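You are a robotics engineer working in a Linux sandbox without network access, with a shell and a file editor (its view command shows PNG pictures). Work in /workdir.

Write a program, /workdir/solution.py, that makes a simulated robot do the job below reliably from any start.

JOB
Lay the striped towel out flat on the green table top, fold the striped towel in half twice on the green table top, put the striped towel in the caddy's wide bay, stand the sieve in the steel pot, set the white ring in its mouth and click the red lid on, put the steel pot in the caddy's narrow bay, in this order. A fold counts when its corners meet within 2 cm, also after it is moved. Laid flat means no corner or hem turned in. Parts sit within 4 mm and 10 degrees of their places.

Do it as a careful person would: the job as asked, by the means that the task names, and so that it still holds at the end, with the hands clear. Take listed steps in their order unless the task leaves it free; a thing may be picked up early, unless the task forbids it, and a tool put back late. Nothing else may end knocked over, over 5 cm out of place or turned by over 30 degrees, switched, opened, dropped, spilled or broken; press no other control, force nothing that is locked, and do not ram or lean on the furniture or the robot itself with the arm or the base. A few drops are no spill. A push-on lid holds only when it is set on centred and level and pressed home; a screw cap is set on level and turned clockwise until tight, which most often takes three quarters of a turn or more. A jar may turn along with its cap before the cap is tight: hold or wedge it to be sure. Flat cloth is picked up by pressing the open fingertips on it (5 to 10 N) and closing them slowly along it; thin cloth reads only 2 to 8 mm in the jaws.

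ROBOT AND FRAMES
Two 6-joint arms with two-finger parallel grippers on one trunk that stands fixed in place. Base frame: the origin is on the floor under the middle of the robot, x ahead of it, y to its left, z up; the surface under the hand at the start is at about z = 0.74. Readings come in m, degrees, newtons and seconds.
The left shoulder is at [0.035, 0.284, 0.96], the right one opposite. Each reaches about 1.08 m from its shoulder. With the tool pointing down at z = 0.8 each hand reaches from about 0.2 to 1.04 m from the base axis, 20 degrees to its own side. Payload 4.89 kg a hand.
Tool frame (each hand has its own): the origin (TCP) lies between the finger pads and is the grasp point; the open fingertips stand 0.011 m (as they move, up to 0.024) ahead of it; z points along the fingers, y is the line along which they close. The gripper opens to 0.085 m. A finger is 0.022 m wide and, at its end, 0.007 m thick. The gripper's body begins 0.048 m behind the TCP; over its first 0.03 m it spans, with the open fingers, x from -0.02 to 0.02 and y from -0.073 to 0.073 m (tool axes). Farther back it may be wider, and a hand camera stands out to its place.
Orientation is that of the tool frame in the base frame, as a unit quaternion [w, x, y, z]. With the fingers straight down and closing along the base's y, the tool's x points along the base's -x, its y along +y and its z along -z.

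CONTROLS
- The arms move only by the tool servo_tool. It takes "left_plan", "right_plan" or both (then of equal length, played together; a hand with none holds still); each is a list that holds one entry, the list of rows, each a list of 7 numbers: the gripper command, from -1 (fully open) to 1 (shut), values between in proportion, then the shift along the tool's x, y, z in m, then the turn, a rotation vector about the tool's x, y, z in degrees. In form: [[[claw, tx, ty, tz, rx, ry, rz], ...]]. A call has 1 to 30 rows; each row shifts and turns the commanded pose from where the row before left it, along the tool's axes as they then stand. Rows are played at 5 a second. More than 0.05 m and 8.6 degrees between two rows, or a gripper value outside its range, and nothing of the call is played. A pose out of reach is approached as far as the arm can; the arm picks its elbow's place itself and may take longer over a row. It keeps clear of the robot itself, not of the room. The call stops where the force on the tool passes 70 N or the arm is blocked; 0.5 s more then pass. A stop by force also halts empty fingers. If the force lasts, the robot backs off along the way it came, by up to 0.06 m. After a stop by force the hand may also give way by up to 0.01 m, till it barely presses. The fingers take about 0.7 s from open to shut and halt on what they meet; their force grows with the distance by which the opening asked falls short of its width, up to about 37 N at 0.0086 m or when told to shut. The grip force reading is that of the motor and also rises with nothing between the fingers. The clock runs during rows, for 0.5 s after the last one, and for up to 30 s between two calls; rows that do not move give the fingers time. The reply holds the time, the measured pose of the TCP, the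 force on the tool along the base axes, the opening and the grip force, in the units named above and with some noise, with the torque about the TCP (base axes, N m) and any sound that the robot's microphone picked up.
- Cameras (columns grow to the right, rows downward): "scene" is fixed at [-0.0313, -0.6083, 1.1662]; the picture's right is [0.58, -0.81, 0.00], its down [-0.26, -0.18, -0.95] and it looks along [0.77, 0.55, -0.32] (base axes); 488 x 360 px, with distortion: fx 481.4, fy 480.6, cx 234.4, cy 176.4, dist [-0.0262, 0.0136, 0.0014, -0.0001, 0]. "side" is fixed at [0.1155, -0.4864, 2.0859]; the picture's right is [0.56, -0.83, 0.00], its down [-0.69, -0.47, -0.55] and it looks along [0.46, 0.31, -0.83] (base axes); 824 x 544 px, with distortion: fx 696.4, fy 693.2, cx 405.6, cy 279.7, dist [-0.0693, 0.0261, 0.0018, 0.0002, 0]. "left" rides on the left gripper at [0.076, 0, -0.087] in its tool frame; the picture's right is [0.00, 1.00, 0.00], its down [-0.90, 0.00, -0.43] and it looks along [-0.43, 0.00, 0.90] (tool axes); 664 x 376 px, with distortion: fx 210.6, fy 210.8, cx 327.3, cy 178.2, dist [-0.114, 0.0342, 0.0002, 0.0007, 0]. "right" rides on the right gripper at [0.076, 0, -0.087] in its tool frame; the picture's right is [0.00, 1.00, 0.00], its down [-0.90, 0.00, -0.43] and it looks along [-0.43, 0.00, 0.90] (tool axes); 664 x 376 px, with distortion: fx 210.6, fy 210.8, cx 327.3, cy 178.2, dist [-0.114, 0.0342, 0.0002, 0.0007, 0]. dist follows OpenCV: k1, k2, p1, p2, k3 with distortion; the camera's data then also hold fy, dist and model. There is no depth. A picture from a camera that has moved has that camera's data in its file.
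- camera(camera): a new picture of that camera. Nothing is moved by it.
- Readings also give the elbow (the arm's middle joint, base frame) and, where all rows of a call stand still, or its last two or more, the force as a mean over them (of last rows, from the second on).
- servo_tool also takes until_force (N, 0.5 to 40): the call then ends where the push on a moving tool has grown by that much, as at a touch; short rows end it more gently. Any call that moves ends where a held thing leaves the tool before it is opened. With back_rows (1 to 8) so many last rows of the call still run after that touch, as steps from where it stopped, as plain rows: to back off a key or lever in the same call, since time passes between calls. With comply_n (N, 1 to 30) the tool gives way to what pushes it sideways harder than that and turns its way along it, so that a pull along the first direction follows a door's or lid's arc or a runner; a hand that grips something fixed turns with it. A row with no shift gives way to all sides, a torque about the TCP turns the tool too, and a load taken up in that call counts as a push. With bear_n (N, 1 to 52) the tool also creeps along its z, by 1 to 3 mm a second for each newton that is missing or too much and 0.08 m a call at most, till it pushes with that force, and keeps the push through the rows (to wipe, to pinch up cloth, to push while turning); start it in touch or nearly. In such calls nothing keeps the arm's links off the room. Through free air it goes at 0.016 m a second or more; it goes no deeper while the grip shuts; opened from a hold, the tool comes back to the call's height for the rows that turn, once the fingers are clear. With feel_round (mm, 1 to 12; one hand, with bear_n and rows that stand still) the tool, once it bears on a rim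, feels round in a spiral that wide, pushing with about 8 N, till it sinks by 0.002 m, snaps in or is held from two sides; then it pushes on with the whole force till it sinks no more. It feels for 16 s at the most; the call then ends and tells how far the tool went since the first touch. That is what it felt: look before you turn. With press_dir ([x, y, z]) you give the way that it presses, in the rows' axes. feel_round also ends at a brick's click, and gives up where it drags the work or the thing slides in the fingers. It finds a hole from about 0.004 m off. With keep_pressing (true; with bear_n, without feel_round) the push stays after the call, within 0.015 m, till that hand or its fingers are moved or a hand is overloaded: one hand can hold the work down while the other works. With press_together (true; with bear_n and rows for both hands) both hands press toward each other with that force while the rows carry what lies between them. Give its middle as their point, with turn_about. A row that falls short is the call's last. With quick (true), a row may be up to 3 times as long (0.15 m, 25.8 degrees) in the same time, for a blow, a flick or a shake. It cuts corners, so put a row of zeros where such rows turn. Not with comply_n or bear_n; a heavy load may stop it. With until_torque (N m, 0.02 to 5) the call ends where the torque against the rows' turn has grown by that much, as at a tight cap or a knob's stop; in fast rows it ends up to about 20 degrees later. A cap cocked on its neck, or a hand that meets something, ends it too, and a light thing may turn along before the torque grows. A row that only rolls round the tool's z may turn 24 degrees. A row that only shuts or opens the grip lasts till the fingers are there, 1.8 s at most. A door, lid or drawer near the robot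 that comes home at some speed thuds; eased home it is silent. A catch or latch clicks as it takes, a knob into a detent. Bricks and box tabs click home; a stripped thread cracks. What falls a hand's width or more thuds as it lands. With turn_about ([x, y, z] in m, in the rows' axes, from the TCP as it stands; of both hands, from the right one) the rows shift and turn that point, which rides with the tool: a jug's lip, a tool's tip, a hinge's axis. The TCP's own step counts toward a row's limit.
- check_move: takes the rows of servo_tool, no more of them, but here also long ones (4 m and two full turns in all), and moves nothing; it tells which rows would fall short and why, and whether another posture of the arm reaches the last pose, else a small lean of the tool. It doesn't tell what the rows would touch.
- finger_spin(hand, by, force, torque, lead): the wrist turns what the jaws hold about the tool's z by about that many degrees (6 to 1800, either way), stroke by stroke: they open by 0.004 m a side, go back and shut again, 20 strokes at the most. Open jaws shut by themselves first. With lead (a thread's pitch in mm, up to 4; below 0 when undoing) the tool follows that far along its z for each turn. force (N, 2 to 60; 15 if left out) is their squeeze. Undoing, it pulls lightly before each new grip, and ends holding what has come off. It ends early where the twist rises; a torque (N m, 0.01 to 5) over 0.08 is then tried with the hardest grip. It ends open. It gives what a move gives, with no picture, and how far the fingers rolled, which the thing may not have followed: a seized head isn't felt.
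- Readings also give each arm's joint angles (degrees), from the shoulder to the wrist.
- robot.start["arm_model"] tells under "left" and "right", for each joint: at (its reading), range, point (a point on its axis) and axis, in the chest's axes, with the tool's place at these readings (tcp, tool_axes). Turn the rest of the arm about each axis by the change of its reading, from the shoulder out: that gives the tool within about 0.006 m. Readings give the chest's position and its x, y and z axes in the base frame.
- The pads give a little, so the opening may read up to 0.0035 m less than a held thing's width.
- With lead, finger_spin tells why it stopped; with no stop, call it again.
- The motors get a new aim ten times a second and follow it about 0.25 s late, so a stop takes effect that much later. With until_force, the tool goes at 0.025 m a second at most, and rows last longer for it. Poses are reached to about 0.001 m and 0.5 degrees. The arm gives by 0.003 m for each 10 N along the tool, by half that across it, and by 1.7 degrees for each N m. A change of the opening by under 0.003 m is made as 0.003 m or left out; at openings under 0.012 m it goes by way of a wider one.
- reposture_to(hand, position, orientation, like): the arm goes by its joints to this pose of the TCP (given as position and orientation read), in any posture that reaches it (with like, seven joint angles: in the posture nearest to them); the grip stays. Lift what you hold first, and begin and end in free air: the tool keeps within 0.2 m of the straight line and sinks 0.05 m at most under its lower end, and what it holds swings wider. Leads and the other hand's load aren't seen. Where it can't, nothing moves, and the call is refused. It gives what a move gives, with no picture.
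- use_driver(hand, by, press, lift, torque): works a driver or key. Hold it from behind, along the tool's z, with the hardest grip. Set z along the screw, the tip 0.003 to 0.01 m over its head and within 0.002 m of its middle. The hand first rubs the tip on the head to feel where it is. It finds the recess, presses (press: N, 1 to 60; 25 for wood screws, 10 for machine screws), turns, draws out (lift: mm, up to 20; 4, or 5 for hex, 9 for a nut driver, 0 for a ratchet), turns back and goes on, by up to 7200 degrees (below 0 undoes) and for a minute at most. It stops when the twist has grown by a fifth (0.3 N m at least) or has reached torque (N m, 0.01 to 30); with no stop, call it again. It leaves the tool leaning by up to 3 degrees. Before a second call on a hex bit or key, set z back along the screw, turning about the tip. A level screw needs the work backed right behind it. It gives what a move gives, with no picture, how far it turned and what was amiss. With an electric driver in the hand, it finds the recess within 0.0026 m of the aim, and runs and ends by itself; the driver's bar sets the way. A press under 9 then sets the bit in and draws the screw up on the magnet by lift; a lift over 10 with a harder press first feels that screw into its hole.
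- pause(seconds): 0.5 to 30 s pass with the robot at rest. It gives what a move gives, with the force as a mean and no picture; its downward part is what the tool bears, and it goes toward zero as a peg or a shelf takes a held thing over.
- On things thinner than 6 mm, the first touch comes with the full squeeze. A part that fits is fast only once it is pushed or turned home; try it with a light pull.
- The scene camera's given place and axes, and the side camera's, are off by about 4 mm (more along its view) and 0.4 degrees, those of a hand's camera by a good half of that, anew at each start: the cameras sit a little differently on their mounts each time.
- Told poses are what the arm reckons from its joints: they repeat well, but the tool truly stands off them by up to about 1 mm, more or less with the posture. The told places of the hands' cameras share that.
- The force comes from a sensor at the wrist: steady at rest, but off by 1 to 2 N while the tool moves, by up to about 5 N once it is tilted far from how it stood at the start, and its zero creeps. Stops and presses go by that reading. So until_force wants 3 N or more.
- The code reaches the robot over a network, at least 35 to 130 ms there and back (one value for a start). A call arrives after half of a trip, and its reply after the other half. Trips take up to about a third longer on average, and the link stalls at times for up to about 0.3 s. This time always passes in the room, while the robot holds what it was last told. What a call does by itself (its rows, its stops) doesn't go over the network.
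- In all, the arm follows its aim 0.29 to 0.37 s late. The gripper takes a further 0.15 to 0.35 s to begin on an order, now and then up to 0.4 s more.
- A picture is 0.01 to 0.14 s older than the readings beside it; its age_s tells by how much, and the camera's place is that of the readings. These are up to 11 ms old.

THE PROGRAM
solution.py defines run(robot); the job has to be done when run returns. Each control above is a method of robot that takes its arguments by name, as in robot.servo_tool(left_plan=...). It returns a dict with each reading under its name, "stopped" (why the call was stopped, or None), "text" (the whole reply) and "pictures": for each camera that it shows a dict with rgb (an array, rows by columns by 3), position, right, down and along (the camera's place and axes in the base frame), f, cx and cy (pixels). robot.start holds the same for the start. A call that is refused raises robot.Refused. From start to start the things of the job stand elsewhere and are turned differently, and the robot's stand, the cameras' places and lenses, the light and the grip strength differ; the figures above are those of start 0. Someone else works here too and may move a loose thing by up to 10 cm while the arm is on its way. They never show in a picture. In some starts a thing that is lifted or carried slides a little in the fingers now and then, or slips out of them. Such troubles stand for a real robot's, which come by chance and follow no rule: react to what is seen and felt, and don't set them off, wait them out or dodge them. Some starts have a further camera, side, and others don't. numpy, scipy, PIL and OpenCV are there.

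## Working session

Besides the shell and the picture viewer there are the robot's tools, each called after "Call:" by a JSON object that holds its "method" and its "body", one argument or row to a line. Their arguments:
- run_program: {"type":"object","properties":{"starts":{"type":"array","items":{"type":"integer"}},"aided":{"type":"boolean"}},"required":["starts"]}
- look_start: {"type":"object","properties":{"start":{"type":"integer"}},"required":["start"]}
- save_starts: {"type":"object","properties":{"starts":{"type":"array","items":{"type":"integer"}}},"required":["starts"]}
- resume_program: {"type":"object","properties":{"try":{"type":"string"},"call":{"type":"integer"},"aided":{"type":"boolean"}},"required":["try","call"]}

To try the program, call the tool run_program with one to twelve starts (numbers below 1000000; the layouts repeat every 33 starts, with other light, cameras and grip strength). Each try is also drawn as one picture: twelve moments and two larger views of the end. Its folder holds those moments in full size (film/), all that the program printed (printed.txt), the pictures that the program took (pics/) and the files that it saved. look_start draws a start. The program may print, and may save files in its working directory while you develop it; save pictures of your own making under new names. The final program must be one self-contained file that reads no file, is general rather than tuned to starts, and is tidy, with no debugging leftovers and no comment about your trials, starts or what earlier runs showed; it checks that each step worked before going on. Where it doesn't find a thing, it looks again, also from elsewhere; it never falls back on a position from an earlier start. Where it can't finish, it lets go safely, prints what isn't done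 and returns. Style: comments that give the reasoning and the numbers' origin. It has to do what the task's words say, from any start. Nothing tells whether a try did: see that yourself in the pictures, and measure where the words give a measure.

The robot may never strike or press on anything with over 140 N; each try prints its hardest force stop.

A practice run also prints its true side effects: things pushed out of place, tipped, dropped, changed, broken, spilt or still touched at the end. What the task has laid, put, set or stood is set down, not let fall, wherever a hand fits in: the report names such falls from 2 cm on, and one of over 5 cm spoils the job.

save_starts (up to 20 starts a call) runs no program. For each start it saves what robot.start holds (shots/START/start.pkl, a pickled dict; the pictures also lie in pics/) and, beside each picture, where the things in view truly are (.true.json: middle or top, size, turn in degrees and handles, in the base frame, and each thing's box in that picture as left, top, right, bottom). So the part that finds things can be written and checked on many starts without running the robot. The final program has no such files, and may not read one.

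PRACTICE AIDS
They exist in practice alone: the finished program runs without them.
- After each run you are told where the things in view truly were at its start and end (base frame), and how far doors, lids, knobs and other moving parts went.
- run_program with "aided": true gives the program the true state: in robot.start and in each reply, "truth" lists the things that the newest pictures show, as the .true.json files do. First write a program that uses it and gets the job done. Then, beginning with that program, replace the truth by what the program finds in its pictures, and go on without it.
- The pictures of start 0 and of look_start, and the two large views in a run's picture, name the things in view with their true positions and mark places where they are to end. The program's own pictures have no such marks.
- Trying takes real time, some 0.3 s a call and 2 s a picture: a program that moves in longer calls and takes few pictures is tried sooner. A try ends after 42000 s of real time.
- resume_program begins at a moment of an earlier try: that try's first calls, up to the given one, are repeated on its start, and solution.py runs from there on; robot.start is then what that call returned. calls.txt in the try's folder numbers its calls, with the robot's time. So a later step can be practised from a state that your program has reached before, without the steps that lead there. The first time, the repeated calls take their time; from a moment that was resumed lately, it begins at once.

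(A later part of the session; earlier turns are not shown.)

```bash
cd /workdir; python3 - <<'E'
import json,glob,pickle
for s in list(range(36))+[66,67,68,99]:
    T={}
    for f in glob.glob(f'shots/{s}/pics/*.true.json'):
        for t in json.load(open(f))['things']: T[t['name']]=t
    g=lambda n,k: T[n][k] if n in T else None
    print(s,'tab',g('green table top','top'),g('green table top','size'),g('green table top','yaw'),'tow',g('striped towel','centre'),g('striped towel','lies_open'),'cad',g('wooden caddy','centre'),g('wooden caddy','size'),g('wooden caddy','yaw'),'nar',g("caddy's narrow bay",'top'),g("caddy's narrow bay",'size'))
for s in list(range(36))+[66,67,68,99]:
    T={}
    for f in glob.glob(f'shots/{s}/pics/*.true.json'):
        for t in json.load(open(f))['things']: T[t['name']]=t
    g=lambda n,k: T[n][k] if n in T else None
    print(s,*[(n[:5],g(n,'centre'),g(n,'size')) for n in ['steel pot','brass sieve','splash ring','washer lid']])
E
```

```text
0 tab [0.875, 0.15, 0.74] [1.12, 0.52] -90.0 tow [0.906, 0.158, 0.758] 0.25 cad [0.905, -0.25, 0.756] [0.26, 0.26, 0.032] -90.0 nar [0.905, -0.34, 0.745] [0.069, 0.248]
1 tab [0.875, 0.2, 0.74] [1.12, 0.52] -90.0 tow [0.885, 0.292, 0.76] 0.22 cad [0.905, -0.2, 0.756] [0.26, 0.26, 0.032] -90.0 nar [0.905, -0.29, 0.745] [0.069, 0.248]
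2 tab [0.875, 0.2, 0.74] [1.12, 0.52] -90.0 tow [0.968, 0.261, 0.76] 0.2 cad [0.905, -0.2, 0.756] [0.26, 0.26, 0.032] -90.0 nar [0.905, -0.29, 0.745] [0.069, 0.248]
3 tab [0.875, 0.2, 0.74] [1.12, 0.52] -90.0 tow [0.922, 0.25, 0.762] 0.18 cad [0.905, -0.2, 0.756] [0.26, 0.26, 0.032] -90.0 nar [0.905, -0.29, 0.745] [0.069, 0.248]
4 tab [0.875, 0.15, 0.74] [1.12, 0.52] -90.0 tow [0.892, 0.228, 0.76] 0.21 cad None None None nar [0.905, -0.34, 0.745] [0.069, 0.248]
5 tab [0.875, 0.15, 0.74] [1.12, 0.52] -90.0 tow [0.899, 0.213, 0.757] 0.23 cad None None None nar [0.905, -0.34, 0.745] [0.069, 0.248]
6 tab [0.875, 0.2, 0.74] [1.12, 0.52] -90.0 tow [0.87, 0.256, 0.76] 0.23 cad None None None nar [0.905, -0.29, 0.745] [0.069, 0.248]
7 tab [0.875, 0.15, 0.74] [1.12, 0.52] -90.0 tow [0.93, 0.218, 0.756] 0.24 cad None None None nar [0.905, -0.34, 0.745] [0.069, 0.248]
8 tab [0.875, 0.2, 0.74] [1.12, 0.52] -90.0 tow [0.906, 0.265, 0.762] 0.21 cad None None None nar [0.905, -0.29, 0.745] [0.069, 0.248]
9 tab [0.875, 0.15, 0.74] [1.12, 0.52] -90.0 tow [0.844, 0.194, 0.759] 0.21 cad [0.905, -0.25, 0.756] [0.26, 0.26, 0.032] -90.0 nar [0.905, -0.34, 0.745] [0.069, 0.248]
10 tab [0.875, 0.15, 0.74] [1.12, 0.52] -90.0 tow [0.907, 0.221, 0.762] 0.2 cad None None None nar [0.905, -0.34, 0.745] [0.069, 0.248]
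11 tab [0.875, 0.15, 0.74] [1.12, 0.52] -90.0 tow [0.842, 0.189, 0.759] 0.24 cad None None None nar [0.905, -0.34, 0.745] [0.069, 0.248]
12 tab [0.875, 0.2, 0.74] [1.12, 0.52] -90.0 tow [0.899, 0.276, 0.76] 0.22 cad None None None nar [0.905, -0.29, 0.745] [0.069, 0.248]
13 tab [0.875, 0.15, 0.74] [1.12, 0.52] -90.0 tow [0.903, 0.219, 0.758] 0.24 cad [0.905, -0.25, 0.756] [0.26, 0.26, 0.032] -90.0 nar [0.905, -0.34, 0.745] [0.069, 0.248]
14 tab [0.875, 0.2, 0.74] [1.12, 0.52] -90.0 tow [0.906, 0.208, 0.758] 0.25 cad [0.905, -0.2, 0.756] [0.26, 0.26, 0.032] -90.0 nar [0.905, -0.29, 0.745] [0.069, 0.248]
15 tab [0.875, 0.15, 0.74] [1.12, 0.52] -90.0 tow [0.906, 0.158, 0.758] 0.25 cad [0.905, -0.25, 0.756] [0.26, 0.26, 0.032] -90.0 nar [0.905, -0.34, 0.745] [0.069, 0.248]
16 tab [0.875, 0.15, 0.74] [1.12, 0.52] -90.0 tow [0.852, 0.172, 0.762] 0.2 cad None None None nar [0.905, -0.34, 0.745] [0.069, 0.248]
17 tab [0.875, 0.15, 0.74] [1.12, 0.52] -90.0 tow [0.906, 0.158, 0.758] 0.25 cad [0.905, -0.25, 0.756] [0.26, 0.26, 0.032] -90.0 nar [0.905, -0.34, 0.745] [0.069, 0.248]
18 tab [0.925, 0.15, 0.74] [1.12, 0.52] -90.0 tow [0.898, 0.148, 0.761] 0.21 cad None None None nar [0.955, -0.34, 0.745] [0.069, 0.248]
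19 tab None None None tow [0.912, 0.129, 0.76] 0.23 cad None None None nar [0.955, -0.34, 0.745] [0.069, 0.248]
20 tab [0.875, 0.15, 0.74] [1.12, 0.52] -90.0 tow [0.941, 0.215, 0.761] 0.23 cad None None None nar [0.905, -0.34, 0.745] [0.069, 0.248]
21 tab [0.875, 0.15, 0.74] [1.12, 0.52] -90.0 tow [0.858, 0.152, 0.761] 0.22 cad [0.905, -0.25, 0.756] [0.26, 0.26, 0.032] -90.0 nar [0.905, -0.34, 0.745] [0.069, 0.248]
22 tab [0.925, 0.15, 0.74] [1.12, 0.52] -90.0 tow [0.962, 0.22, 0.76] 0.22 cad None None None nar [0.955, -0.34, 0.745] [0.069, 0.248]
23 tab [0.875, 0.15, 0.74] [1.12, 0.52] -90.0 tow [0.906, 0.158, 0.758] 0.25 cad [0.905, -0.25, 0.756] [0.26, 0.26, 0.032] -90.0 nar [0.905, -0.34, 0.745] [0.069, 0.248]
24 tab [0.875, 0.15, 0.74] [1.12, 0.52] -90.0 tow [0.906, 0.158, 0.758] 0.25 cad [0.905, -0.25, 0.756] [0.26, 0.26, 0.032] -90.0 nar [0.905, -0.34, 0.745] [0.069, 0.248]
25 tab [0.875, 0.15, 0.74] [1.12, 0.52] -90.0 tow [0.846, 0.164, 0.759] 0.22 cad None None None nar [0.905, -0.34, 0.745] [0.069, 0.248]
26 tab [0.875, 0.25, 0.74] [1.12, 0.52] -90.0 tow [0.904, 0.303, 0.759] 0.23 cad [0.905, -0.15, 0.756] [0.26, 0.26, 0.032] -90.0 nar [0.905, -0.24, 0.745] [0.069, 0.248]
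27 tab [0.875, 0.15, 0.74] [1.12, 0.52] -90.0 tow [0.862, 0.21, 0.762] 0.19 cad None None None nar [0.905, -0.34, 0.745] [0.069, 0.248]
28 tab [0.875, 0.15, 0.74] [1.12, 0.52] -90.0 tow [0.872, 0.18, 0.757] 0.25 cad [0.905, -0.25, 0.756] [0.26, 0.26, 0.032] -90.0 nar [0.905, -0.34, 0.745] [0.069, 0.248]
29 tab [0.875, 0.15, 0.74] [1.12, 0.52] -90.0 tow [0.906, 0.158, 0.758] 0.25 cad None None None nar [0.905, -0.34, 0.745] [0.069, 0.248]
30 tab [0.875, 0.15, 0.74] [1.12, 0.52] -90.0 tow [0.861, 0.172, 0.761] 0.21 cad [0.905, -0.25, 0.756] [0.26, 0.26, 0.032] -90.0 nar [0.905, -0.34, 0.745] [0.069, 0.248]
31 tab [0.875, 0.15, 0.74] [1.12, 0.52] -90.0 tow [0.927, 0.206, 0.762] 0.19 cad None None None nar [0.905, -0.34, 0.745] [0.069, 0.248]
32 tab [0.875, 0.15, 0.74] [1.12, 0.52] -90.0 tow [0.841, 0.139, 0.759] 0.23 cad [0.905, -0.25, 0.756] [0.26, 0.26, 0.032] -90.0 nar [0.905, -0.34, 0.745] [0.069, 0.248]
33 tab [0.875, 0.15, 0.74] [1.12, 0.52] -90.0 tow [0.906, 0.158, 0.758] 0.25 cad None None None nar [0.905, -0.34, 0.745] [0.069, 0.248]
34 tab [0.875, 0.2, 0.74] [1.12, 0.52] -90.0 tow [0.885, 0.292, 0.76] 0.22 cad [0.905, -0.2, 0.756] [0.26, 0.26, 0.032] -90.0 nar [0.905, -0.29, 0.745] [0.069, 0.248]
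35 tab [0.875, 0.2, 0.74] [1.12, 0.52] -90.0 tow [0.968, 0.261, 0.76] 0.2 cad None None None nar [0.905, -0.29, 0.745] [0.069, 0.248]
66 tab [0.875, 0.15, 0.74] [1.12, 0.52] -90.0 tow [0.906, 0.158, 0.758] 0.25 cad [0.905, -0.25, 0.756] [0.26, 0.26, 0.032] -90.0 nar [0.905, -0.34, 0.745] [0.069, 0.248]
67 tab [0.875, 0.2, 0.74] [1.12, 0.52] -90.0 tow [0.885, 0.292, 0.76] 0.22 cad [0.905, -0.2, 0.756] [0.26, 0.26, 0.032] -90.0 nar [0.905, -0.29, 0.745] [0.069, 0.248]
68 tab [0.875, 0.2, 0.74] [1.12, 0.52] -90.0 tow [0.968, 0.261, 0.76] 0.2 cad [0.905, -0.2, 0.756] [0.26, 0.26, 0.032] -90.0 nar [0.905, -0.29, 0.745] [0.069, 0.248]
99 tab [0.875, 0.15, 0.74] [1.12, 0.52] -90.0 tow [0.906, 0.158, 0.758] 0.25 cad None None None nar [0.905, -0.34, 0.745] [0.069, 0.248]
0 ('steel', [0.669, -0.248, 0.768], [0.048, 0.048, 0.056]) ('brass', [0.625, -0.123, 0.764], [0.038, 0.038, 0.049]) ('splas', [0.701, -0.12, 0.747], [0.048, 0.048, 0.014]) ('washe', [0.679, -0.325, 0.75], [0.054, 0.054, 0.021])
1 ('steel', [0.725, -0.175, 0.768], [0.048, 0.048, 0.056]) ('brass', [0.653, -0.161, 0.764], [0.038, 0.038, 0.049]) ('splas', [0.721, -0.248, 0.747], [0.048, 0.048, 0.014]) ('washe', [0.679, -0.323, 0.75], [0.054, 0.054, 0.021])
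2 ('steel', [0.718, -0.111, 0.768], [0.048, 0.048, 0.056]) ('brass', [0.667, -0.247, 0.764], [0.038, 0.038, 0.049]) ('splas', [0.624, -0.069, 0.747], [0.048, 0.048, 0.014]) ('washe', [0.669, -0.331, 0.75], [0.054, 0.054, 0.021])
3 ('steel', [0.665, -0.089, 0.768], [0.048, 0.048, 0.056]) ('brass', [0.704, -0.196, 0.764], [0.038, 0.038, 0.049]) ('splas', [0.638, -0.174, 0.747], [0.048, 0.048, 0.014]) ('washe', [0.699, -0.269, 0.75], [0.054, 0.054, 0.021])
4 ('steel', [0.723, -0.13, 0.768], [0.048, 0.048, 0.056]) ('brass', [0.716, -0.205, 0.764], [0.038, 0.038, 0.049]) ('splas', [0.649, -0.286, 0.747], [0.048, 0.048, 0.014]) ('washe', [0.674, -0.37, 0.75], [0.054, 0.054, 0.021])
5 ('steel', [0.72, -0.126, 0.768], [0.048, 0.048, 0.056]) ('brass', [0.69, -0.283, 0.764], [0.038, 0.038, 0.049]) ('splas', [0.696, -0.202, 0.747], [0.048, 0.048, 0.014]) ('washe', [0.69, -0.382, 0.75], [0.054, 0.054, 0.021])
6 ('steel', [0.642, -0.214, 0.768], [0.048, 0.048, 0.056]) ('brass', [0.683, -0.105, 0.764], [0.038, 0.038, 0.049]) ('splas', [0.726, -0.221, 0.747], [0.048, 0.048, 0.014]) ('washe', [0.67, -0.308, 0.75], [0.054, 0.054, 0.021])
7 ('steel', [0.707, -0.172, 0.768], [0.048, 0.048, 0.056]) ('brass', [0.643, -0.319, 0.764], [0.038, 0.038, 0.049]) ('splas', [0.643, -0.246, 0.747], [0.048, 0.048, 0.014]) ('washe', [0.718, -0.353, 0.75], [0.054, 0.054, 0.021])
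8 ('steel', [0.716, -0.07, 0.768], [0.048, 0.048, 0.056]) ('brass', [0.636, -0.21, 0.764], [0.038, 0.038, 0.049]) ('splas', [0.728, -0.31, 0.747], [0.048, 0.048, 0.014]) ('washe', [0.632, -0.324, 0.75], [0.054, 0.054, 0.021])
9 ('steel', [0.721, -0.194, 0.768], [0.048, 0.048, 0.056]) ('brass', [0.656, -0.149, 0.764], [0.038, 0.038, 0.049]) ('splas', [0.718, -0.276, 0.747], [0.048, 0.048, 0.014]) ('washe', [0.722, -0.362, 0.75], [0.054, 0.054, 0.021])
10 ('steel', [0.615, -0.201, 0.768], [0.048, 0.048, 0.056]) ('brass', [0.717, -0.172, 0.764], [0.038, 0.038, 0.049]) ('splas', [0.694, -0.315, 0.747], [0.048, 0.048, 0.014]) ('washe', [0.717, -0.418, 0.75], [0.054, 0.054, 0.021])
11 ('steel', [0.651, -0.274, 0.768], [0.048, 0.048, 0.056]) ('brass', [0.703, -0.155, 0.764], [0.038, 0.038, 0.049]) ('splas', [0.73, -0.26, 0.747], [0.048, 0.048, 0.014]) ('washe', [0.704, -0.36, 0.75], [0.054, 0.054, 0.021])
12 ('steel', [0.728, -0.068, 0.768], [0.048, 0.048, 0.056]) ('brass', [0.688, -0.161, 0.764], [0.038, 0.038, 0.049]) ('splas', [0.673, -0.23, 0.747], [0.048, 0.048, 0.014]) ('washe', [0.699, -0.32, 0.75], [0.054, 0.054, 0.021])
13 ('steel', [0.733, -0.17, 0.768], [0.048, 0.048, 0.056]) ('brass', [0.722, -0.25, 0.764], [0.038, 0.038, 0.049]) ('splas', [0.646, -0.184, 0.747], [0.048, 0.048, 0.014]) ('washe', [0.682, -0.362, 0.75], [0.054, 0.054, 0.021])
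14 ('steel', [0.653, -0.066, 0.768], [0.048, 0.048, 0.056]) ('brass', [0.659, -0.139, 0.764], [0.038, 0.038, 0.049]) ('splas', [0.731, -0.073, 0.747], [0.048, 0.048, 0.014]) ('washe', [0.684, -0.224, 0.75], [0.054, 0.054, 0.021])
15 ('steel', [0.682, -0.151, 0.768], [0.048, 0.048, 0.056]) ('brass', [0.717, -0.22, 0.764], [0.038, 0.038, 0.049]) ('splas', [0.708, -0.293, 0.747], [0.048, 0.048, 0.014]) ('washe', [0.681, -0.392, 0.75], [0.054, 0.054, 0.021])
16 ('steel', [0.709, -0.12, 0.768], [0.048, 0.048, 0.056]) ('brass', [0.723, -0.205, 0.764], [0.038, 0.038, 0.049]) ('splas', [0.659, -0.348, 0.747], [0.048, 0.048, 0.014]) ('washe', [0.644, -0.24, 0.75], [0.054, 0.054, 0.021])
17 ('steel', [0.723, -0.157, 0.768], [0.048, 0.048, 0.056]) ('brass', [0.682, -0.291, 0.764], [0.038, 0.038, 0.049]) ('splas', [0.635, -0.144, 0.747], [0.048, 0.048, 0.014]) ('washe', [0.665, -0.364, 0.75], [0.054, 0.054, 0.021])
18 ('steel', [0.766, -0.176, 0.768], [0.048, 0.048, 0.056]) ('brass', [0.723, -0.299, 0.764], [0.038, 0.038, 0.049]) ('splas', [0.698, -0.17, 0.747], [0.048, 0.048, 0.014]) ('washe', [0.721, -0.372, 0.75], [0.054, 0.054, 0.021])
19 ('steel', [0.73, -0.152, 0.768], [0.048, 0.048, 0.056]) ('brass', [0.706, -0.263, 0.764], [0.038, 0.038, 0.049]) ('splas', [0.771, -0.26, 0.747], [0.048, 0.048, 0.014]) ('washe', [0.735, -0.356, 0.75], [0.054, 0.054, 0.021])
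20 ('steel', [0.714, -0.12, 0.768], [0.048, 0.048, 0.056]) ('brass', [0.715, -0.279, 0.764], [0.038, 0.038, 0.049]) ('splas', [0.705, -0.203, 0.747], [0.048, 0.048, 0.014]) ('washe', [0.65, -0.368, 0.75], [0.054, 0.054, 0.021])
21 ('steel', [0.723, -0.163, 0.768], [0.048, 0.048, 0.056]) ('brass', [0.649, -0.128, 0.764], [0.038, 0.038, 0.049]) ('splas', [0.668, -0.246, 0.747], [0.048, 0.048, 0.014]) ('washe', [0.719, -0.36, 0.75], [0.054, 0.054, 0.021])
22 ('steel', [0.704, -0.271, 0.768], [0.048, 0.048, 0.056]) ('brass', [0.769, -0.15, 0.764], [0.038, 0.038, 0.049]) ('splas', [0.776, -0.273, 0.747], [0.048, 0.048, 0.014]) ('washe', [0.762, -0.373, 0.75], [0.054, 0.054, 0.021])
23 ('steel', [0.729, -0.135, 0.768], [0.048, 0.048, 0.056]) ('brass', [0.645, -0.119, 0.764], [0.038, 0.038, 0.049]) ('splas', [0.666, -0.21, 0.747], [0.048, 0.048, 0.014]) ('washe', [0.71, -0.356, 0.75], [0.054, 0.054, 0.021])
24 ('steel', [0.714, -0.18, 0.768], [0.048, 0.048, 0.056]) ('brass', [0.649, -0.138, 0.764], [0.038, 0.038, 0.049]) ('splas', [0.658, -0.284, 0.747], [0.048, 0.048, 0.014]) ('washe', [0.689, -0.372, 0.75], [0.054, 0.054, 0.021])
25 ('steel', [0.682, -0.126, 0.768], [0.048, 0.048, 0.056]) ('brass', [0.685, -0.313, 0.764], [0.038, 0.038, 0.049]) ('splas', [0.708, -0.212, 0.747], [0.048, 0.048, 0.014]) ('washe', [0.687, -0.384, 0.75], [0.054, 0.054, 0.021])
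26 ('steel', [0.716, -0.06, 0.768], [0.048, 0.048, 0.056]) ('brass', [0.634, -0.037, 0.764], [0.038, 0.038, 0.049]) ('splas', [0.708, -0.242, 0.747], [0.048, 0.048, 0.014]) ('washe', [0.69, -0.137, 0.75], [0.054, 0.054, 0.021])
27 ('steel', [0.715, -0.146, 0.768], [0.048, 0.048, 0.056]) ('brass', [0.635, -0.184, 0.764], [0.038, 0.038, 0.049]) ('splas', [0.714, -0.22, 0.747], [0.048, 0.048, 0.014]) ('washe', [0.682, -0.379, 0.75], [0.054, 0.054, 0.021])
28 ('steel', [0.729, -0.184, 0.768], [0.048, 0.048, 0.056]) ('brass', [0.653, -0.191, 0.764], [0.038, 0.038, 0.049]) ('splas', [0.66, -0.266, 0.747], [0.048, 0.048, 0.014]) ('washe', [0.68, -0.353, 0.75], [0.054, 0.054, 0.021])
29 ('steel', [0.719, -0.123, 0.768], [0.048, 0.048, 0.056]) ('brass', [0.723, -0.301, 0.764], [0.038, 0.038, 0.049]) ('splas', [0.625, -0.145, 0.747], [0.048, 0.048, 0.014]) ('washe', [0.634, -0.25, 0.75], [0.054, 0.054, 0.021])
30 ('steel', [0.662, -0.13, 0.768], [0.048, 0.048, 0.056]) ('brass', [0.714, -0.21, 0.764], [0.038, 0.038, 0.049]) ('splas', [0.693, -0.333, 0.747], [0.048, 0.048, 0.014]) ('washe', [0.64, -0.225, 0.75], [0.054, 0.054, 0.021])
31 ('steel', [0.663, -0.136, 0.768], [0.048, 0.048, 0.056]) ('brass', [0.65, -0.217, 0.764], [0.038, 0.038, 0.049]) ('splas', [0.727, -0.236, 0.747], [0.048, 0.048, 0.014]) ('washe', [0.69, -0.319, 0.75], [0.054, 0.054, 0.021])
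32 ('steel', [0.722, -0.244, 0.768], [0.048, 0.048, 0.056]) ('brass', [0.651, -0.293, 0.764], [0.038, 0.038, 0.049]) ('splas', [0.641, -0.185, 0.747], [0.048, 0.048, 0.014]) ('washe', [0.723, -0.368, 0.75], [0.054, 0.054, 0.021])
33 ('steel', [0.669, -0.248, 0.768], [0.048, 0.048, 0.056]) ('brass', [0.625, -0.123, 0.764], [0.038, 0.038, 0.049]) ('splas', [0.701, -0.119, 0.747], [0.048, 0.048, 0.014]) ('washe', [0.679, -0.325, 0.75], [0.054, 0.054, 0.021])
34 ('steel', [0.725, -0.175, 0.768], [0.048, 0.048, 0.056]) ('brass', [0.653, -0.161, 0.764], [0.038, 0.038, 0.049]) ('splas', [0.721, -0.248, 0.747], [0.048, 0.048, 0.014]) ('washe', [0.679, -0.323, 0.75], [0.054, 0.054, 0.021])
35 ('steel', [0.718, -0.111, 0.768], [0.048, 0.048, 0.056]) ('brass', [0.667, -0.247, 0.764], [0.038, 0.038, 0.049]) ('splas', [0.624, -0.069, 0.747], [0.048, 0.048, 0.014]) ('washe', [0.669, -0.331, 0.75], [0.054, 0.054, 0.021])
66 ('steel', [0.669, -0.248, 0.768], [0.048, 0.048, 0.056]) ('brass', [0.625, -0.123, 0.764], [0.038, 0.038, 0.049]) ('splas', [0.701, -0.12, 0.747], [0.048, 0.048, 0.014]) ('washe', [0.679, -0.325, 0.75], [0.054, 0.054, 0.021])
67 ('steel', [0.725, -0.175, 0.768], [0.048, 0.048, 0.056]) ('brass', [0.653, -0.161, 0.764], [0.038, 0.038, 0.049]) ('splas', [0.721, -0.248, 0.747], [0.048, 0.048, 0.014]) ('washe', [0.679, -0.323, 0.75], [0.054, 0.054, 0.021])
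68 ('steel', [0.718, -0.111, 0.768], [0.048, 0.048, 0.056]) ('brass', [0.667, -0.247, 0.764], [0.038, 0.038, 0.049]) ('splas', [0.624, -0.069, 0.747], [0.048, 0.048, 0.014]) ('washe', [0.669, -0.331, 0.75], [0.054, 0.054, 0.021])
99 ('steel', [0.669, -0.248, 0.768], [0.048, 0.048, 0.056]) ('brass', [0.625, -0.123, 0.764], [0.038, 0.038, 0.049]) ('splas', [0.701, -0.119, 0.747], [0.048, 0.048, 0.014]) ('washe', [0.679, -0.325, 0.75], [0.054, 0.054, 0.021])
```

```bash
cd /workdir; mkdir -p dev; python3 - <<'E'
import pickle,cv2,numpy as np
ims=[]
for s in [1,2,4,5,8,10,18,22,26]:
    d=pickle.load(open(f'shots/{s}/start.pkl','rb'))
    im=d['pictures']['right']['rgb'][:,:,::-1]
    print(s,{c:(p['rgb'].shape,p['f'],np.round(p['position'],2).tolist()) for c,p in d['pictures'].items()})
    ims.append(cv2.resize(im,(664,376)))
cv2.imwrite('dev/m.png',np.vstack([np.hstack(ims[i*3:i*3+3]) for i in range(3)]))
ims=[]
for s in [1,2,4,5,8,10,18,22,26]:
    d=pickle.load(open(f'shots/{s}/start.pkl','rb'))
    im=d['pictures']['scene']['rgb'][:,:,::-1]
    ims.append(cv2.resize(im,(610,450)))
cv2.imwrite('dev/m2.png',np.vstack([np.hstack(ims[i*3:i*3+3]) for i in range(3)]))
E
```

```text
1 {'scene': ((360, 488, 3), 407.8, [0.5, -0.85, 1.26]), 'right': ((376, 664, 3), 210.6, [0.5, -0.27, 1.13]), 'left': ((376, 664, 3), 210.6, [0.59, 0.21, 1.13]), 'side': ((544, 824, 3), 565.1, [0.98, -0.53, 1.76])}
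2 {'scene': ((360, 488, 3), 452.0, [0.31, -0.81, 1.16]), 'right': ((376, 664, 3), 210.6, [0.56, -0.22, 1.18]), 'left': ((376, 664, 3), 210.6, [0.58, 0.25, 1.15]), 'side': ((544, 824, 3), 696.4, [0.83, -0.97, 1.84])}
4 {'scene': ((360, 488, 3), 475.2, [0.35, -0.89, 1.09]), 'right': ((376, 664, 3), 210.6, [0.45, -0.27, 1.17]), 'left': ((376, 664, 3), 210.6, [0.62, 0.22, 1.09]), 'side': ((544, 824, 3), 548.3, [0.72, -0.79, 1.55])}
5 {'scene': ((360, 488, 3), 462.3, [0.88, -0.96, 1.17]), 'right': ((376, 664, 3), 210.6, [0.52, -0.34, 1.16]), 'left': ((376, 664, 3), 210.6, [0.55, 0.18, 1.11]), 'side': ((544, 824, 3), 696.4, [0.73, -1.07, 1.77])}
8 {'scene': ((360, 488, 3), 481.4, [0.37, -1.22, 1.22]), 'right': ((376, 664, 3), 210.6, [0.44, -0.22, 1.15]), 'left': ((376, 664, 3), 210.6, [0.54, 0.31, 1.18]), 'side': ((544, 824, 3), 544.1, [0.92, -0.55, 1.77])}
10 {'scene': ((360, 488, 3), 481.4, [0.14, -0.79, 1.29]), 'right': ((376, 664, 3), 210.6, [0.44, -0.22, 1.15]), 'left': ((376, 664, 3), 210.6, [0.46, 0.17, 1.09]), 'side': ((544, 824, 3), 579.5, [0.86, -0.86, 1.52])}
18 {'scene': ((360, 488, 3), 457.1, [0.92, -0.94, 1.24]), 'right': ((376, 664, 3), 210.6, [0.46, -0.26, 1.09]), 'left': ((376, 664, 3), 210.6, [0.46, 0.16, 1.14]), 'side': ((544, 824, 3), 548.8, [1.0, -0.6, 1.75])}
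22 {'scene': ((360, 488, 3), 480.8, [0.08, -0.66, 1.25]), 'right': ((376, 664, 3), 210.6, [0.58, -0.42, 1.18]), 'left': ((376, 664, 3), 210.6, [0.47, 0.12, 1.1]), 'side': ((544, 824, 3), 696.4, [0.81, -1.04, 1.83])}
26 {'scene': ((360, 488, 3), 413.1, [0.76, -0.81, 1.31]), 'right': ((376, 664, 3), 210.6, [0.48, -0.23, 1.11]), 'left': ((376, 664, 3), 210.6, [0.44, 0.21, 1.17]), 'side': ((544, 824, 3), 696.4, [0.75, -1.33, 1.93])}
```

View /workdir/dev/m.png

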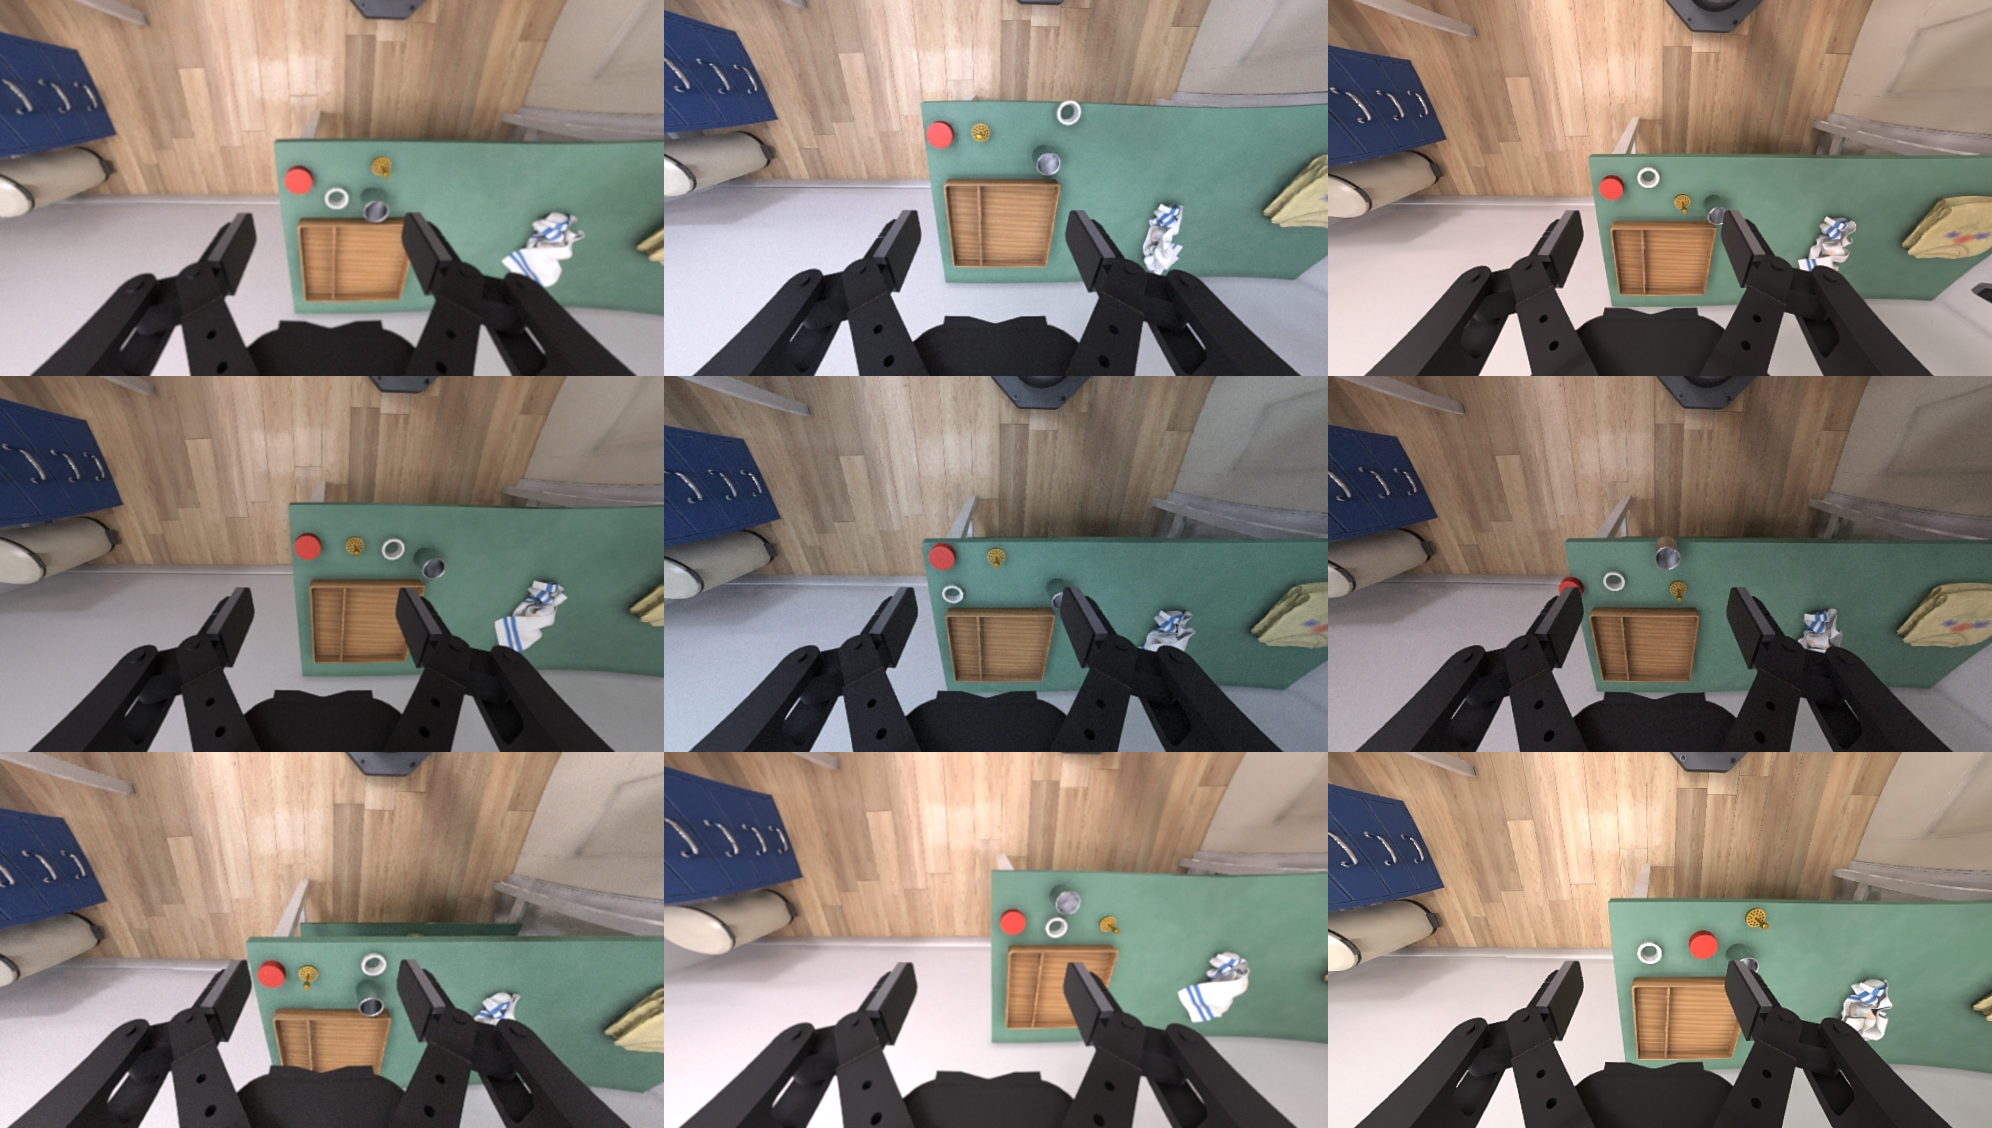

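View /workdir/dev/m2.png

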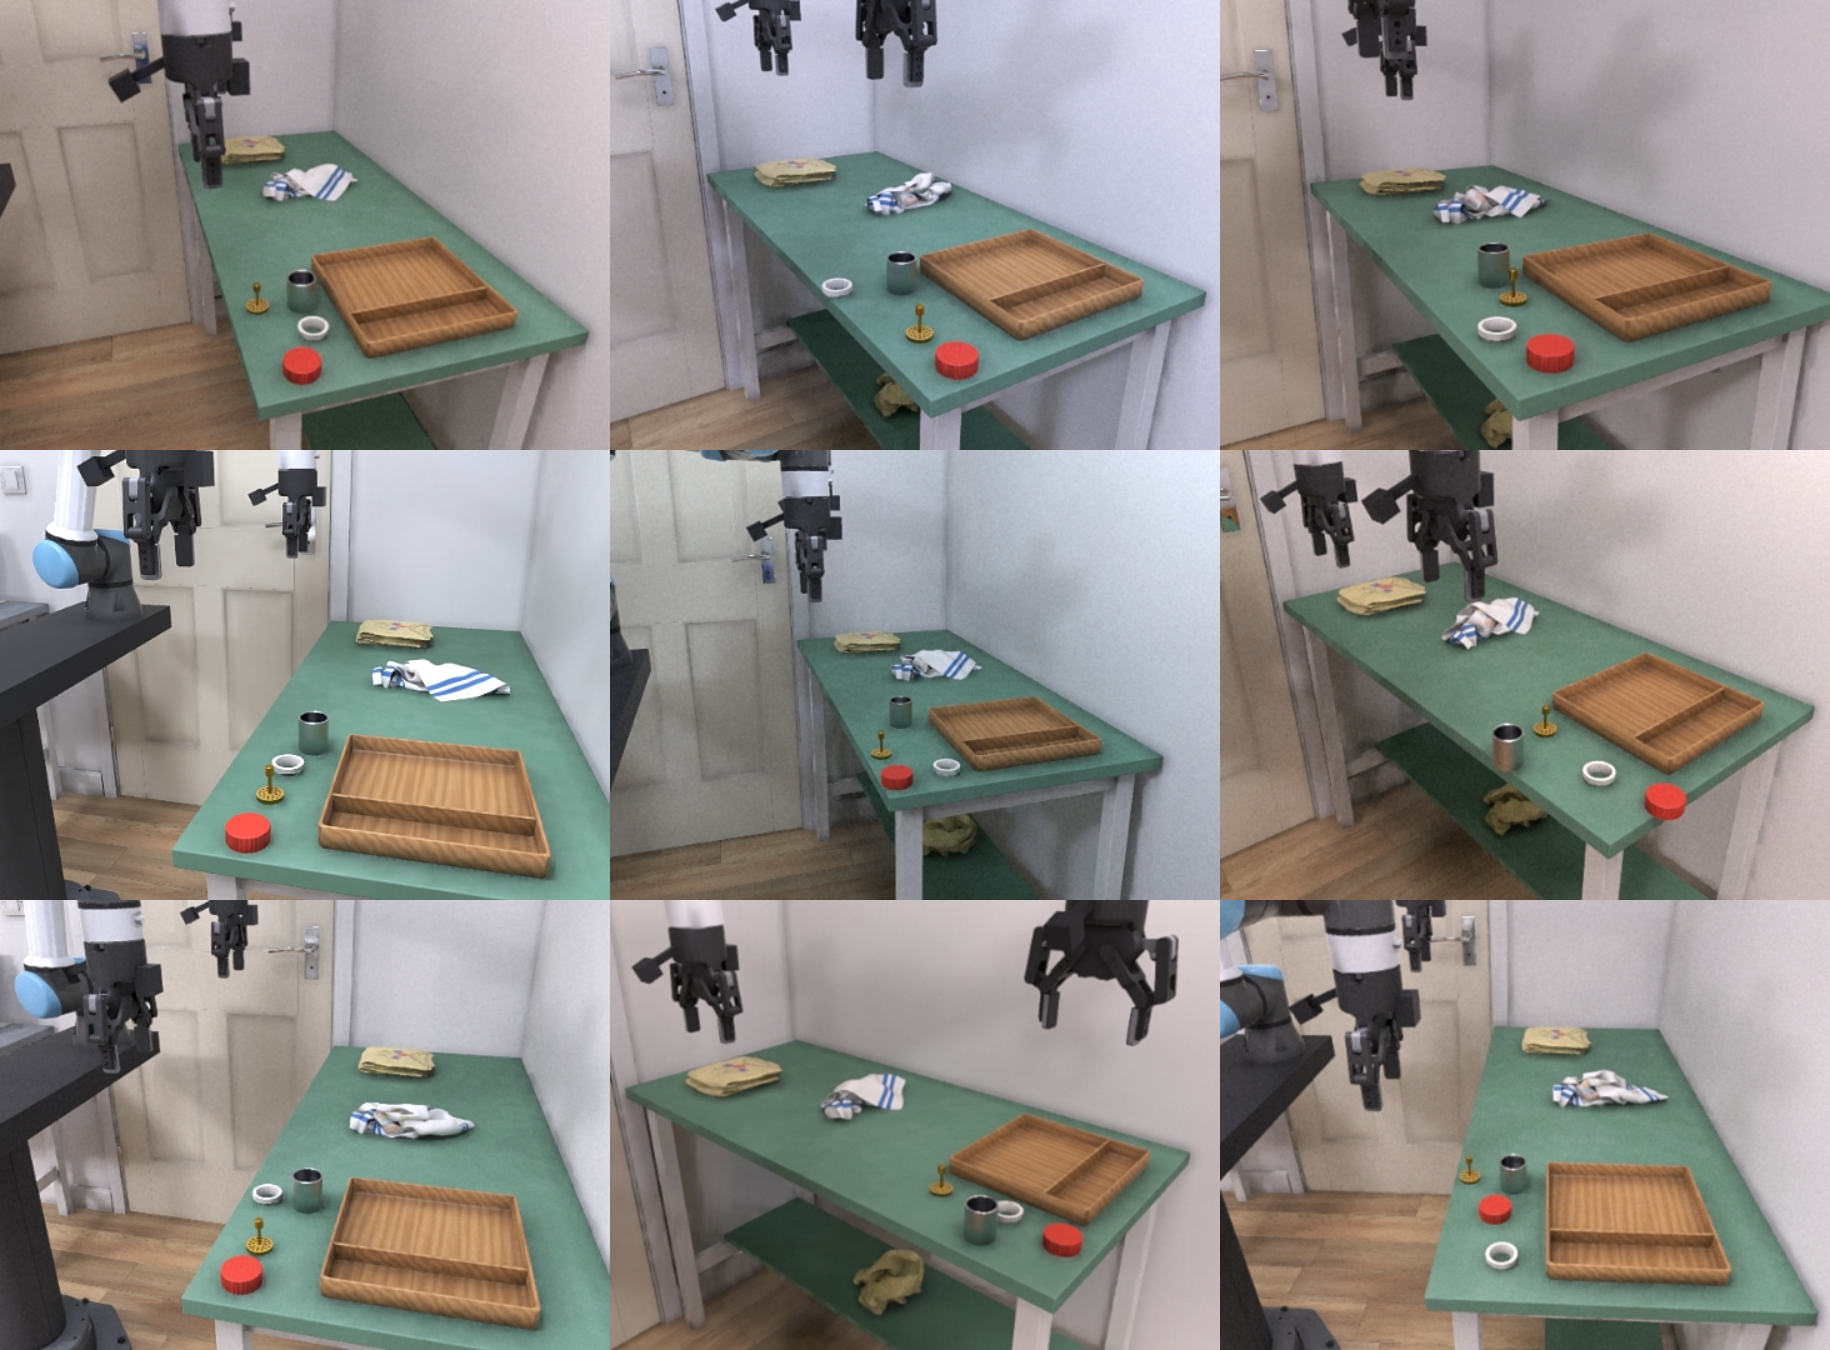

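```bash
cd /workdir; cat > dev/base0.py <<'E'
import time, pickle
import numpy as np, cv2
from scipy.spatial.transform import Rotation as Rot, Slerp
np.set_printoptions(precision=4, suppress=True, linewidth=160)
DOWN = np.diag([-1., 1., -1.])
def rotv(axis, deg):
    a=np.array(axis,float); return Rot.from_rotvec(a/np.linalg.norm(a)*np.radians(deg)).as_matrix()
def down(yaw=0., tilt=0., toward=0.):
    """fingers down; yaw about z; lean so that fingertips point toward heading `toward`"""
    h=np.radians(toward)
    return rotv([np.sin(h),-np.cos(h),0],tilt)@rotv([0,0,1],yaw)@DOWN
def frame(z,x):
    z=np.array(z,float); z/=np.linalg.norm(z); x=np.array(x,float); x=x-z*(x@z); x/=np.linalg.norm(x)
    return np.c_[x,np.cross(z,x),z]
class Bot:
    def __init__(s, robot):
        s.r=robot; s.last=robot.start; s.grip={h:(1-2*min(1,s.last[h+'_gripper_width']/0.085) if s.last[h+'_gripper_width']>0.06 else 1) for h in('left','right')}
        s.t0=time.time(); s.n=0
    def pose(s,h):
        q=s.last[h+'_orientation']; return np.array(s.last[h+'_position']), Rot.from_quat([*q[1:],q[0]]).as_matrix()
    def rows(s,h,way,step=0.04,turn=8.):
        p,R=s.pose(h); out=[]
        for w in way:
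            P,Q=w[0],w[1]; g=w[2] if len(w)>2 and w[2] is not None else s.grip[h]
            P=p if P is None else np.array(P,float); Q=R if Q is None else Q
            rv=Rot.from_matrix(R.T@Q).as_rotvec()
            n=max(1,int(np.ceil(max(np.linalg.norm(P-p)/step,np.degrees(np.linalg.norm(rv))/turn))))
            if len(w)>3: n=max(n,w[3])
            d=(P-p)/n; dR=Rot.from_rotvec(rv/n).as_matrix(); g0=s.grip[h]
            for i in range(n):
                out.append([float(g0+(g-g0)*(i+1)/n),*map(float,R.T@d),*map(float,np.degrees(rv/n))]); R=R@dR
            p=P; s.grip[h]=g
        return out
    def play(s,plans,**kw):
        n=max(len(v) for v in plans.values())
        for h,v in plans.items():
            while len(v)<n: v.append([s.grip[h],0,0,0,0,0,0])
        for i in range(0,n,30):
            t=time.time()
            s.last=s.r.servo_tool(**{h+'_plan':[v[i:i+30]] for h,v in plans.items()},**kw)
            s.n+=1
            print(f"[{s.n}] t={s.last['time_s']} real {time.time()-t:.1f} rows {min(30,n-i)}",*[f"{h} p={s.last[h+'_position']} F={s.last[h+'_ft_force']} w={s.last[h+'_gripper_width']}" for h in plans],s.last['stopped'] or '', list(s.last.get('pictures',{})))
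            if s.last['stopped']: break
        return s.last
    def go(s,h,*way,step=0.04,turn=8.,**kw):
        return s.play({h:s.rows(h,way,step,turn)},**kw)
    def both(s,L,R,step=0.04,turn=8.,**kw):
        return s.play({'left':s.rows('left',L,step,turn),'right':s.rows('right',R,step,turn)},**kw)
    def cam(s,c):
        t=time.time(); r=s.r.camera(camera=c); s.n+=1; print(f'[{s.n}] cam',c,f'real {time.time()-t:.1f}')
        for x in r.get('truth',[]):
            if 'towel' in x['name']: print('    ',{k:x[k] for k in('own_corners','lies_open','top_z') if k in x})
        s.pic=r
        return r['pictures'][c]
E
cat > dev/e1.py <<'E'
def run(robot):
    b=Bot(robot)
    print(robot.start.keys()); print(robot.start.get('truth'))
    T={t['name']:t for t in robot.start['truth']}
    c=np.array(T['striped towel']['own_corners'])
    r=b.go('left',([0.86,0.16,0.95],DOWN))
    print(r['text'])
    b.cam('left')
    b.go('left',([0.79,0.145,0.85],DOWN),([0.79,0.145,0.765],DOWN))
    b.cam('left')
    r=b.go('left',(None,None,1,5))
    print(r['text'])
    b.go('left',([0.79,0.145,1.1],DOWN),([0.7,0.15,1.3],DOWN))
    b.cam('scene'); b.cam('side'); b.cam('left')
    r=b.go('right',([0.6,-0.2,1.0],frame([0,1,0],[0,0,1])))
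    print(r['text'])
    b.cam('right')
    print(robot.pause(seconds=2)['text'])
    b.cam('right')
E
cat dev/base0.py dev/e1.py > solution.py
```

```text
(no output)
```

Call:
{"method": "run_program", "body": {
  "starts": [0],
  "aided": true
}}

```text
start 0: the program ran to its end; ended at 26 s after 13 calls; force stops 0; side effects: blot towel is still touched; picture: runs/003_start0/film.png
truly, at the start (base frame, m): striped towel middle [0.906, 0.158, 0.758], its own corners [[0.771, 0.143, 0.773], [0.868, 0.166, 0.741], [1.013, 0.236, 0.741], [0.919, 0.059, 0.741]], 25% lying open; green table top top [0.875, 0.15, 0.74], turned -90.0 degrees; caddy's wide bay top [0.905, -0.213, 0.745], turned -90.0 degrees; steel pot middle [0.669, -0.248, 0.768], turned -95.0 degrees; brass sieve middle [0.625, -0.123, 0.764], turned 88.0 degrees; splash ring middle [0.701, -0.12, 0.747], turned -79.0 degrees; washer lid middle [0.679, -0.325, 0.75], turned 166.0 degrees; caddy's narrow bay top [0.905, -0.34, 0.745], turned -90.0 degrees; wooden caddy middle [0.905, -0.25, 0.756], turned -90.0 degrees
truly, at the end (base frame, m): striped towel middle [0.736, 0.161, 1.118], its own corners [[0.679, 0.152, 1.318], [0.708, 0.111, 1.148], [0.755, 0.136, 0.896], [0.701, 0.165, 0.947]], 8% lying open; green table top top [0.875, 0.15, 0.74], turned -90.0 degrees; caddy's wide bay top [0.905, -0.213, 0.745], turned -90.0 degrees; steel pot middle [0.669, -0.248, 0.768], turned -95.0 degrees; brass sieve middle [0.625, -0.123, 0.764], turned 88.0 degrees; splash ring middle [0.701, -0.12, 0.747], turned -79.0 degrees; washer lid middle [0.679, -0.325, 0.75], turned 166.0 degrees; caddy's narrow bay top [0.905, -0.34, 0.745], turned -90.0 degrees; wooden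 caddy middle [0.905, -0.25, 0.756], turned -90.0 degrees
rners': [[0.679, 0.152, 1.318], [0.709, 0.109, 1.148], [0.76, 0.126, 0.897], [0.715, 0.155, 0.947]], 'lies_open': 0.08, 'top_z': 1.323}
[8] cam side real 2.3
     {'own_corners': [[0.679, 0.152, 1.318], [0.701, 0.11, 1.148], [0.773, 0.131, 0.897], [0.709, 0.157, 0.947]], 'lies_open': 0.08, 'top_z': 1.323}
[9] cam left real 2.2
     {'own_corners': [[0.679, 0.152, 1.318], [0.702, 0.109, 1.149], [0.778, 0.145, 0.898], [0.704, 0.162, 0.947]], 'lies_open': 0.08, 'top_z': 1.323}
[10] t=23.4 real 34.8 rows 16 right p=[0.6004, -0.1995, 1.0] F=[1.8, -2.6, 0.2] w=0.0851  []
time_s: 23.4
left_position: [0.6983, 0.1535, 1.2967]
left_orientation: [0.003, 0.001, 1.0, -0.002]
left_ft_force: [-0.1, -0.2, -0.6]
left_torque: [0.03, 0.01, 0.0]
left_gripper_width: 0.003
left_gripper_force: 36.3
left_joint angles: [11.4, 44.2, 0.0, 1.6, 46.1, 89.8, 11.4]
left_elbow: [0.3489, 0.354, 1.2651]
right_position: [0.6004, -0.1995, 1.0]
right_orientation: [-0.498, 0.502, 0.498, 0.502]
right_ft_force: [1.8, -2.6, 0.2]
right_torque: [-0.06, 0.02, 0.26]
right_gripper_width: 0.0851
right_gripper_force: 0.1
right_joint angles: [-16.7, 28.9, 0.0, 97.3, 36.5, 16.3, 0.3]
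right_elbow: [0.2589, -0.4719, 1.332]
right joints allow a turn about the tool's z of: [170.0, -170.0]
chest position: [-0.0, -0.0001, 0.96]
chest axes: [[1.0, 0.0, 0.0], [0.0, 1.0, 0.0], [0.0, 0.0, 1.0]]
[11] cam right real 1.7
     {'own_corners': [[0.679, 0.152, 1.318], [0.708, 0.111, 1.148], [0.756, 0.136, 0.896], [0.7, 0.165, 0.947]], 'lies_open': 0.08, 'top_z': 1.323}
time_s: 26.1
left_position: [0.6982, 0.1535, 1.2967]
left_orientation: [0.003, 0.001, 1.0, -0.002]
left_ft_force: [-0.1, -0.2, -0.6]
left_mean force: [-0.1, -0.27, -0.77]
left_torque: [0.05, 0.01, 0.0]
left_gripper_width: 0.003
left_gripper_force: 36.7
left_joint angles: [11.4, 44.2, 0.0, 1.6, 46.1, 89.8, 11.4]
left_elbow: [0.3489, 0.354, 1.2651]
right_position: [0.6002, -0.1995, 1.0]
right_orientation: [-0.499, 0.501, 0.499, 0.501]
right_ft_force: [1.8, -2.6, 0.3]
right_mean force: [1.8, -2.61, 0.06]
right_torque: [-0.09, 0.02, 0.25]
right_gripper_width: 0.0851
right_gripper_force: 0.1
right_joint angles: [-16.7, 29.0, 0.0, 97.2, 36.5, 16.5, 0.2]
right_elbow: [0.2589, -0.4719, 1.332]
chest position: [-0.0, -0.0001, 0.96]
chest axes: [[1.0, 0.0, 0.0], [0.0, 1.0, 0.0], [0.0, 0.0, 1.0]]
[12] cam right real 1.7
     {'own_corners': [[0.679, 0.152, 1.318], [0.708, 0.111, 1.148], [0.755, 0.136, 0.896], [0.701, 0.165, 0.947]], 'lies_open': 0.08, 'top_z': 1.323}
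```

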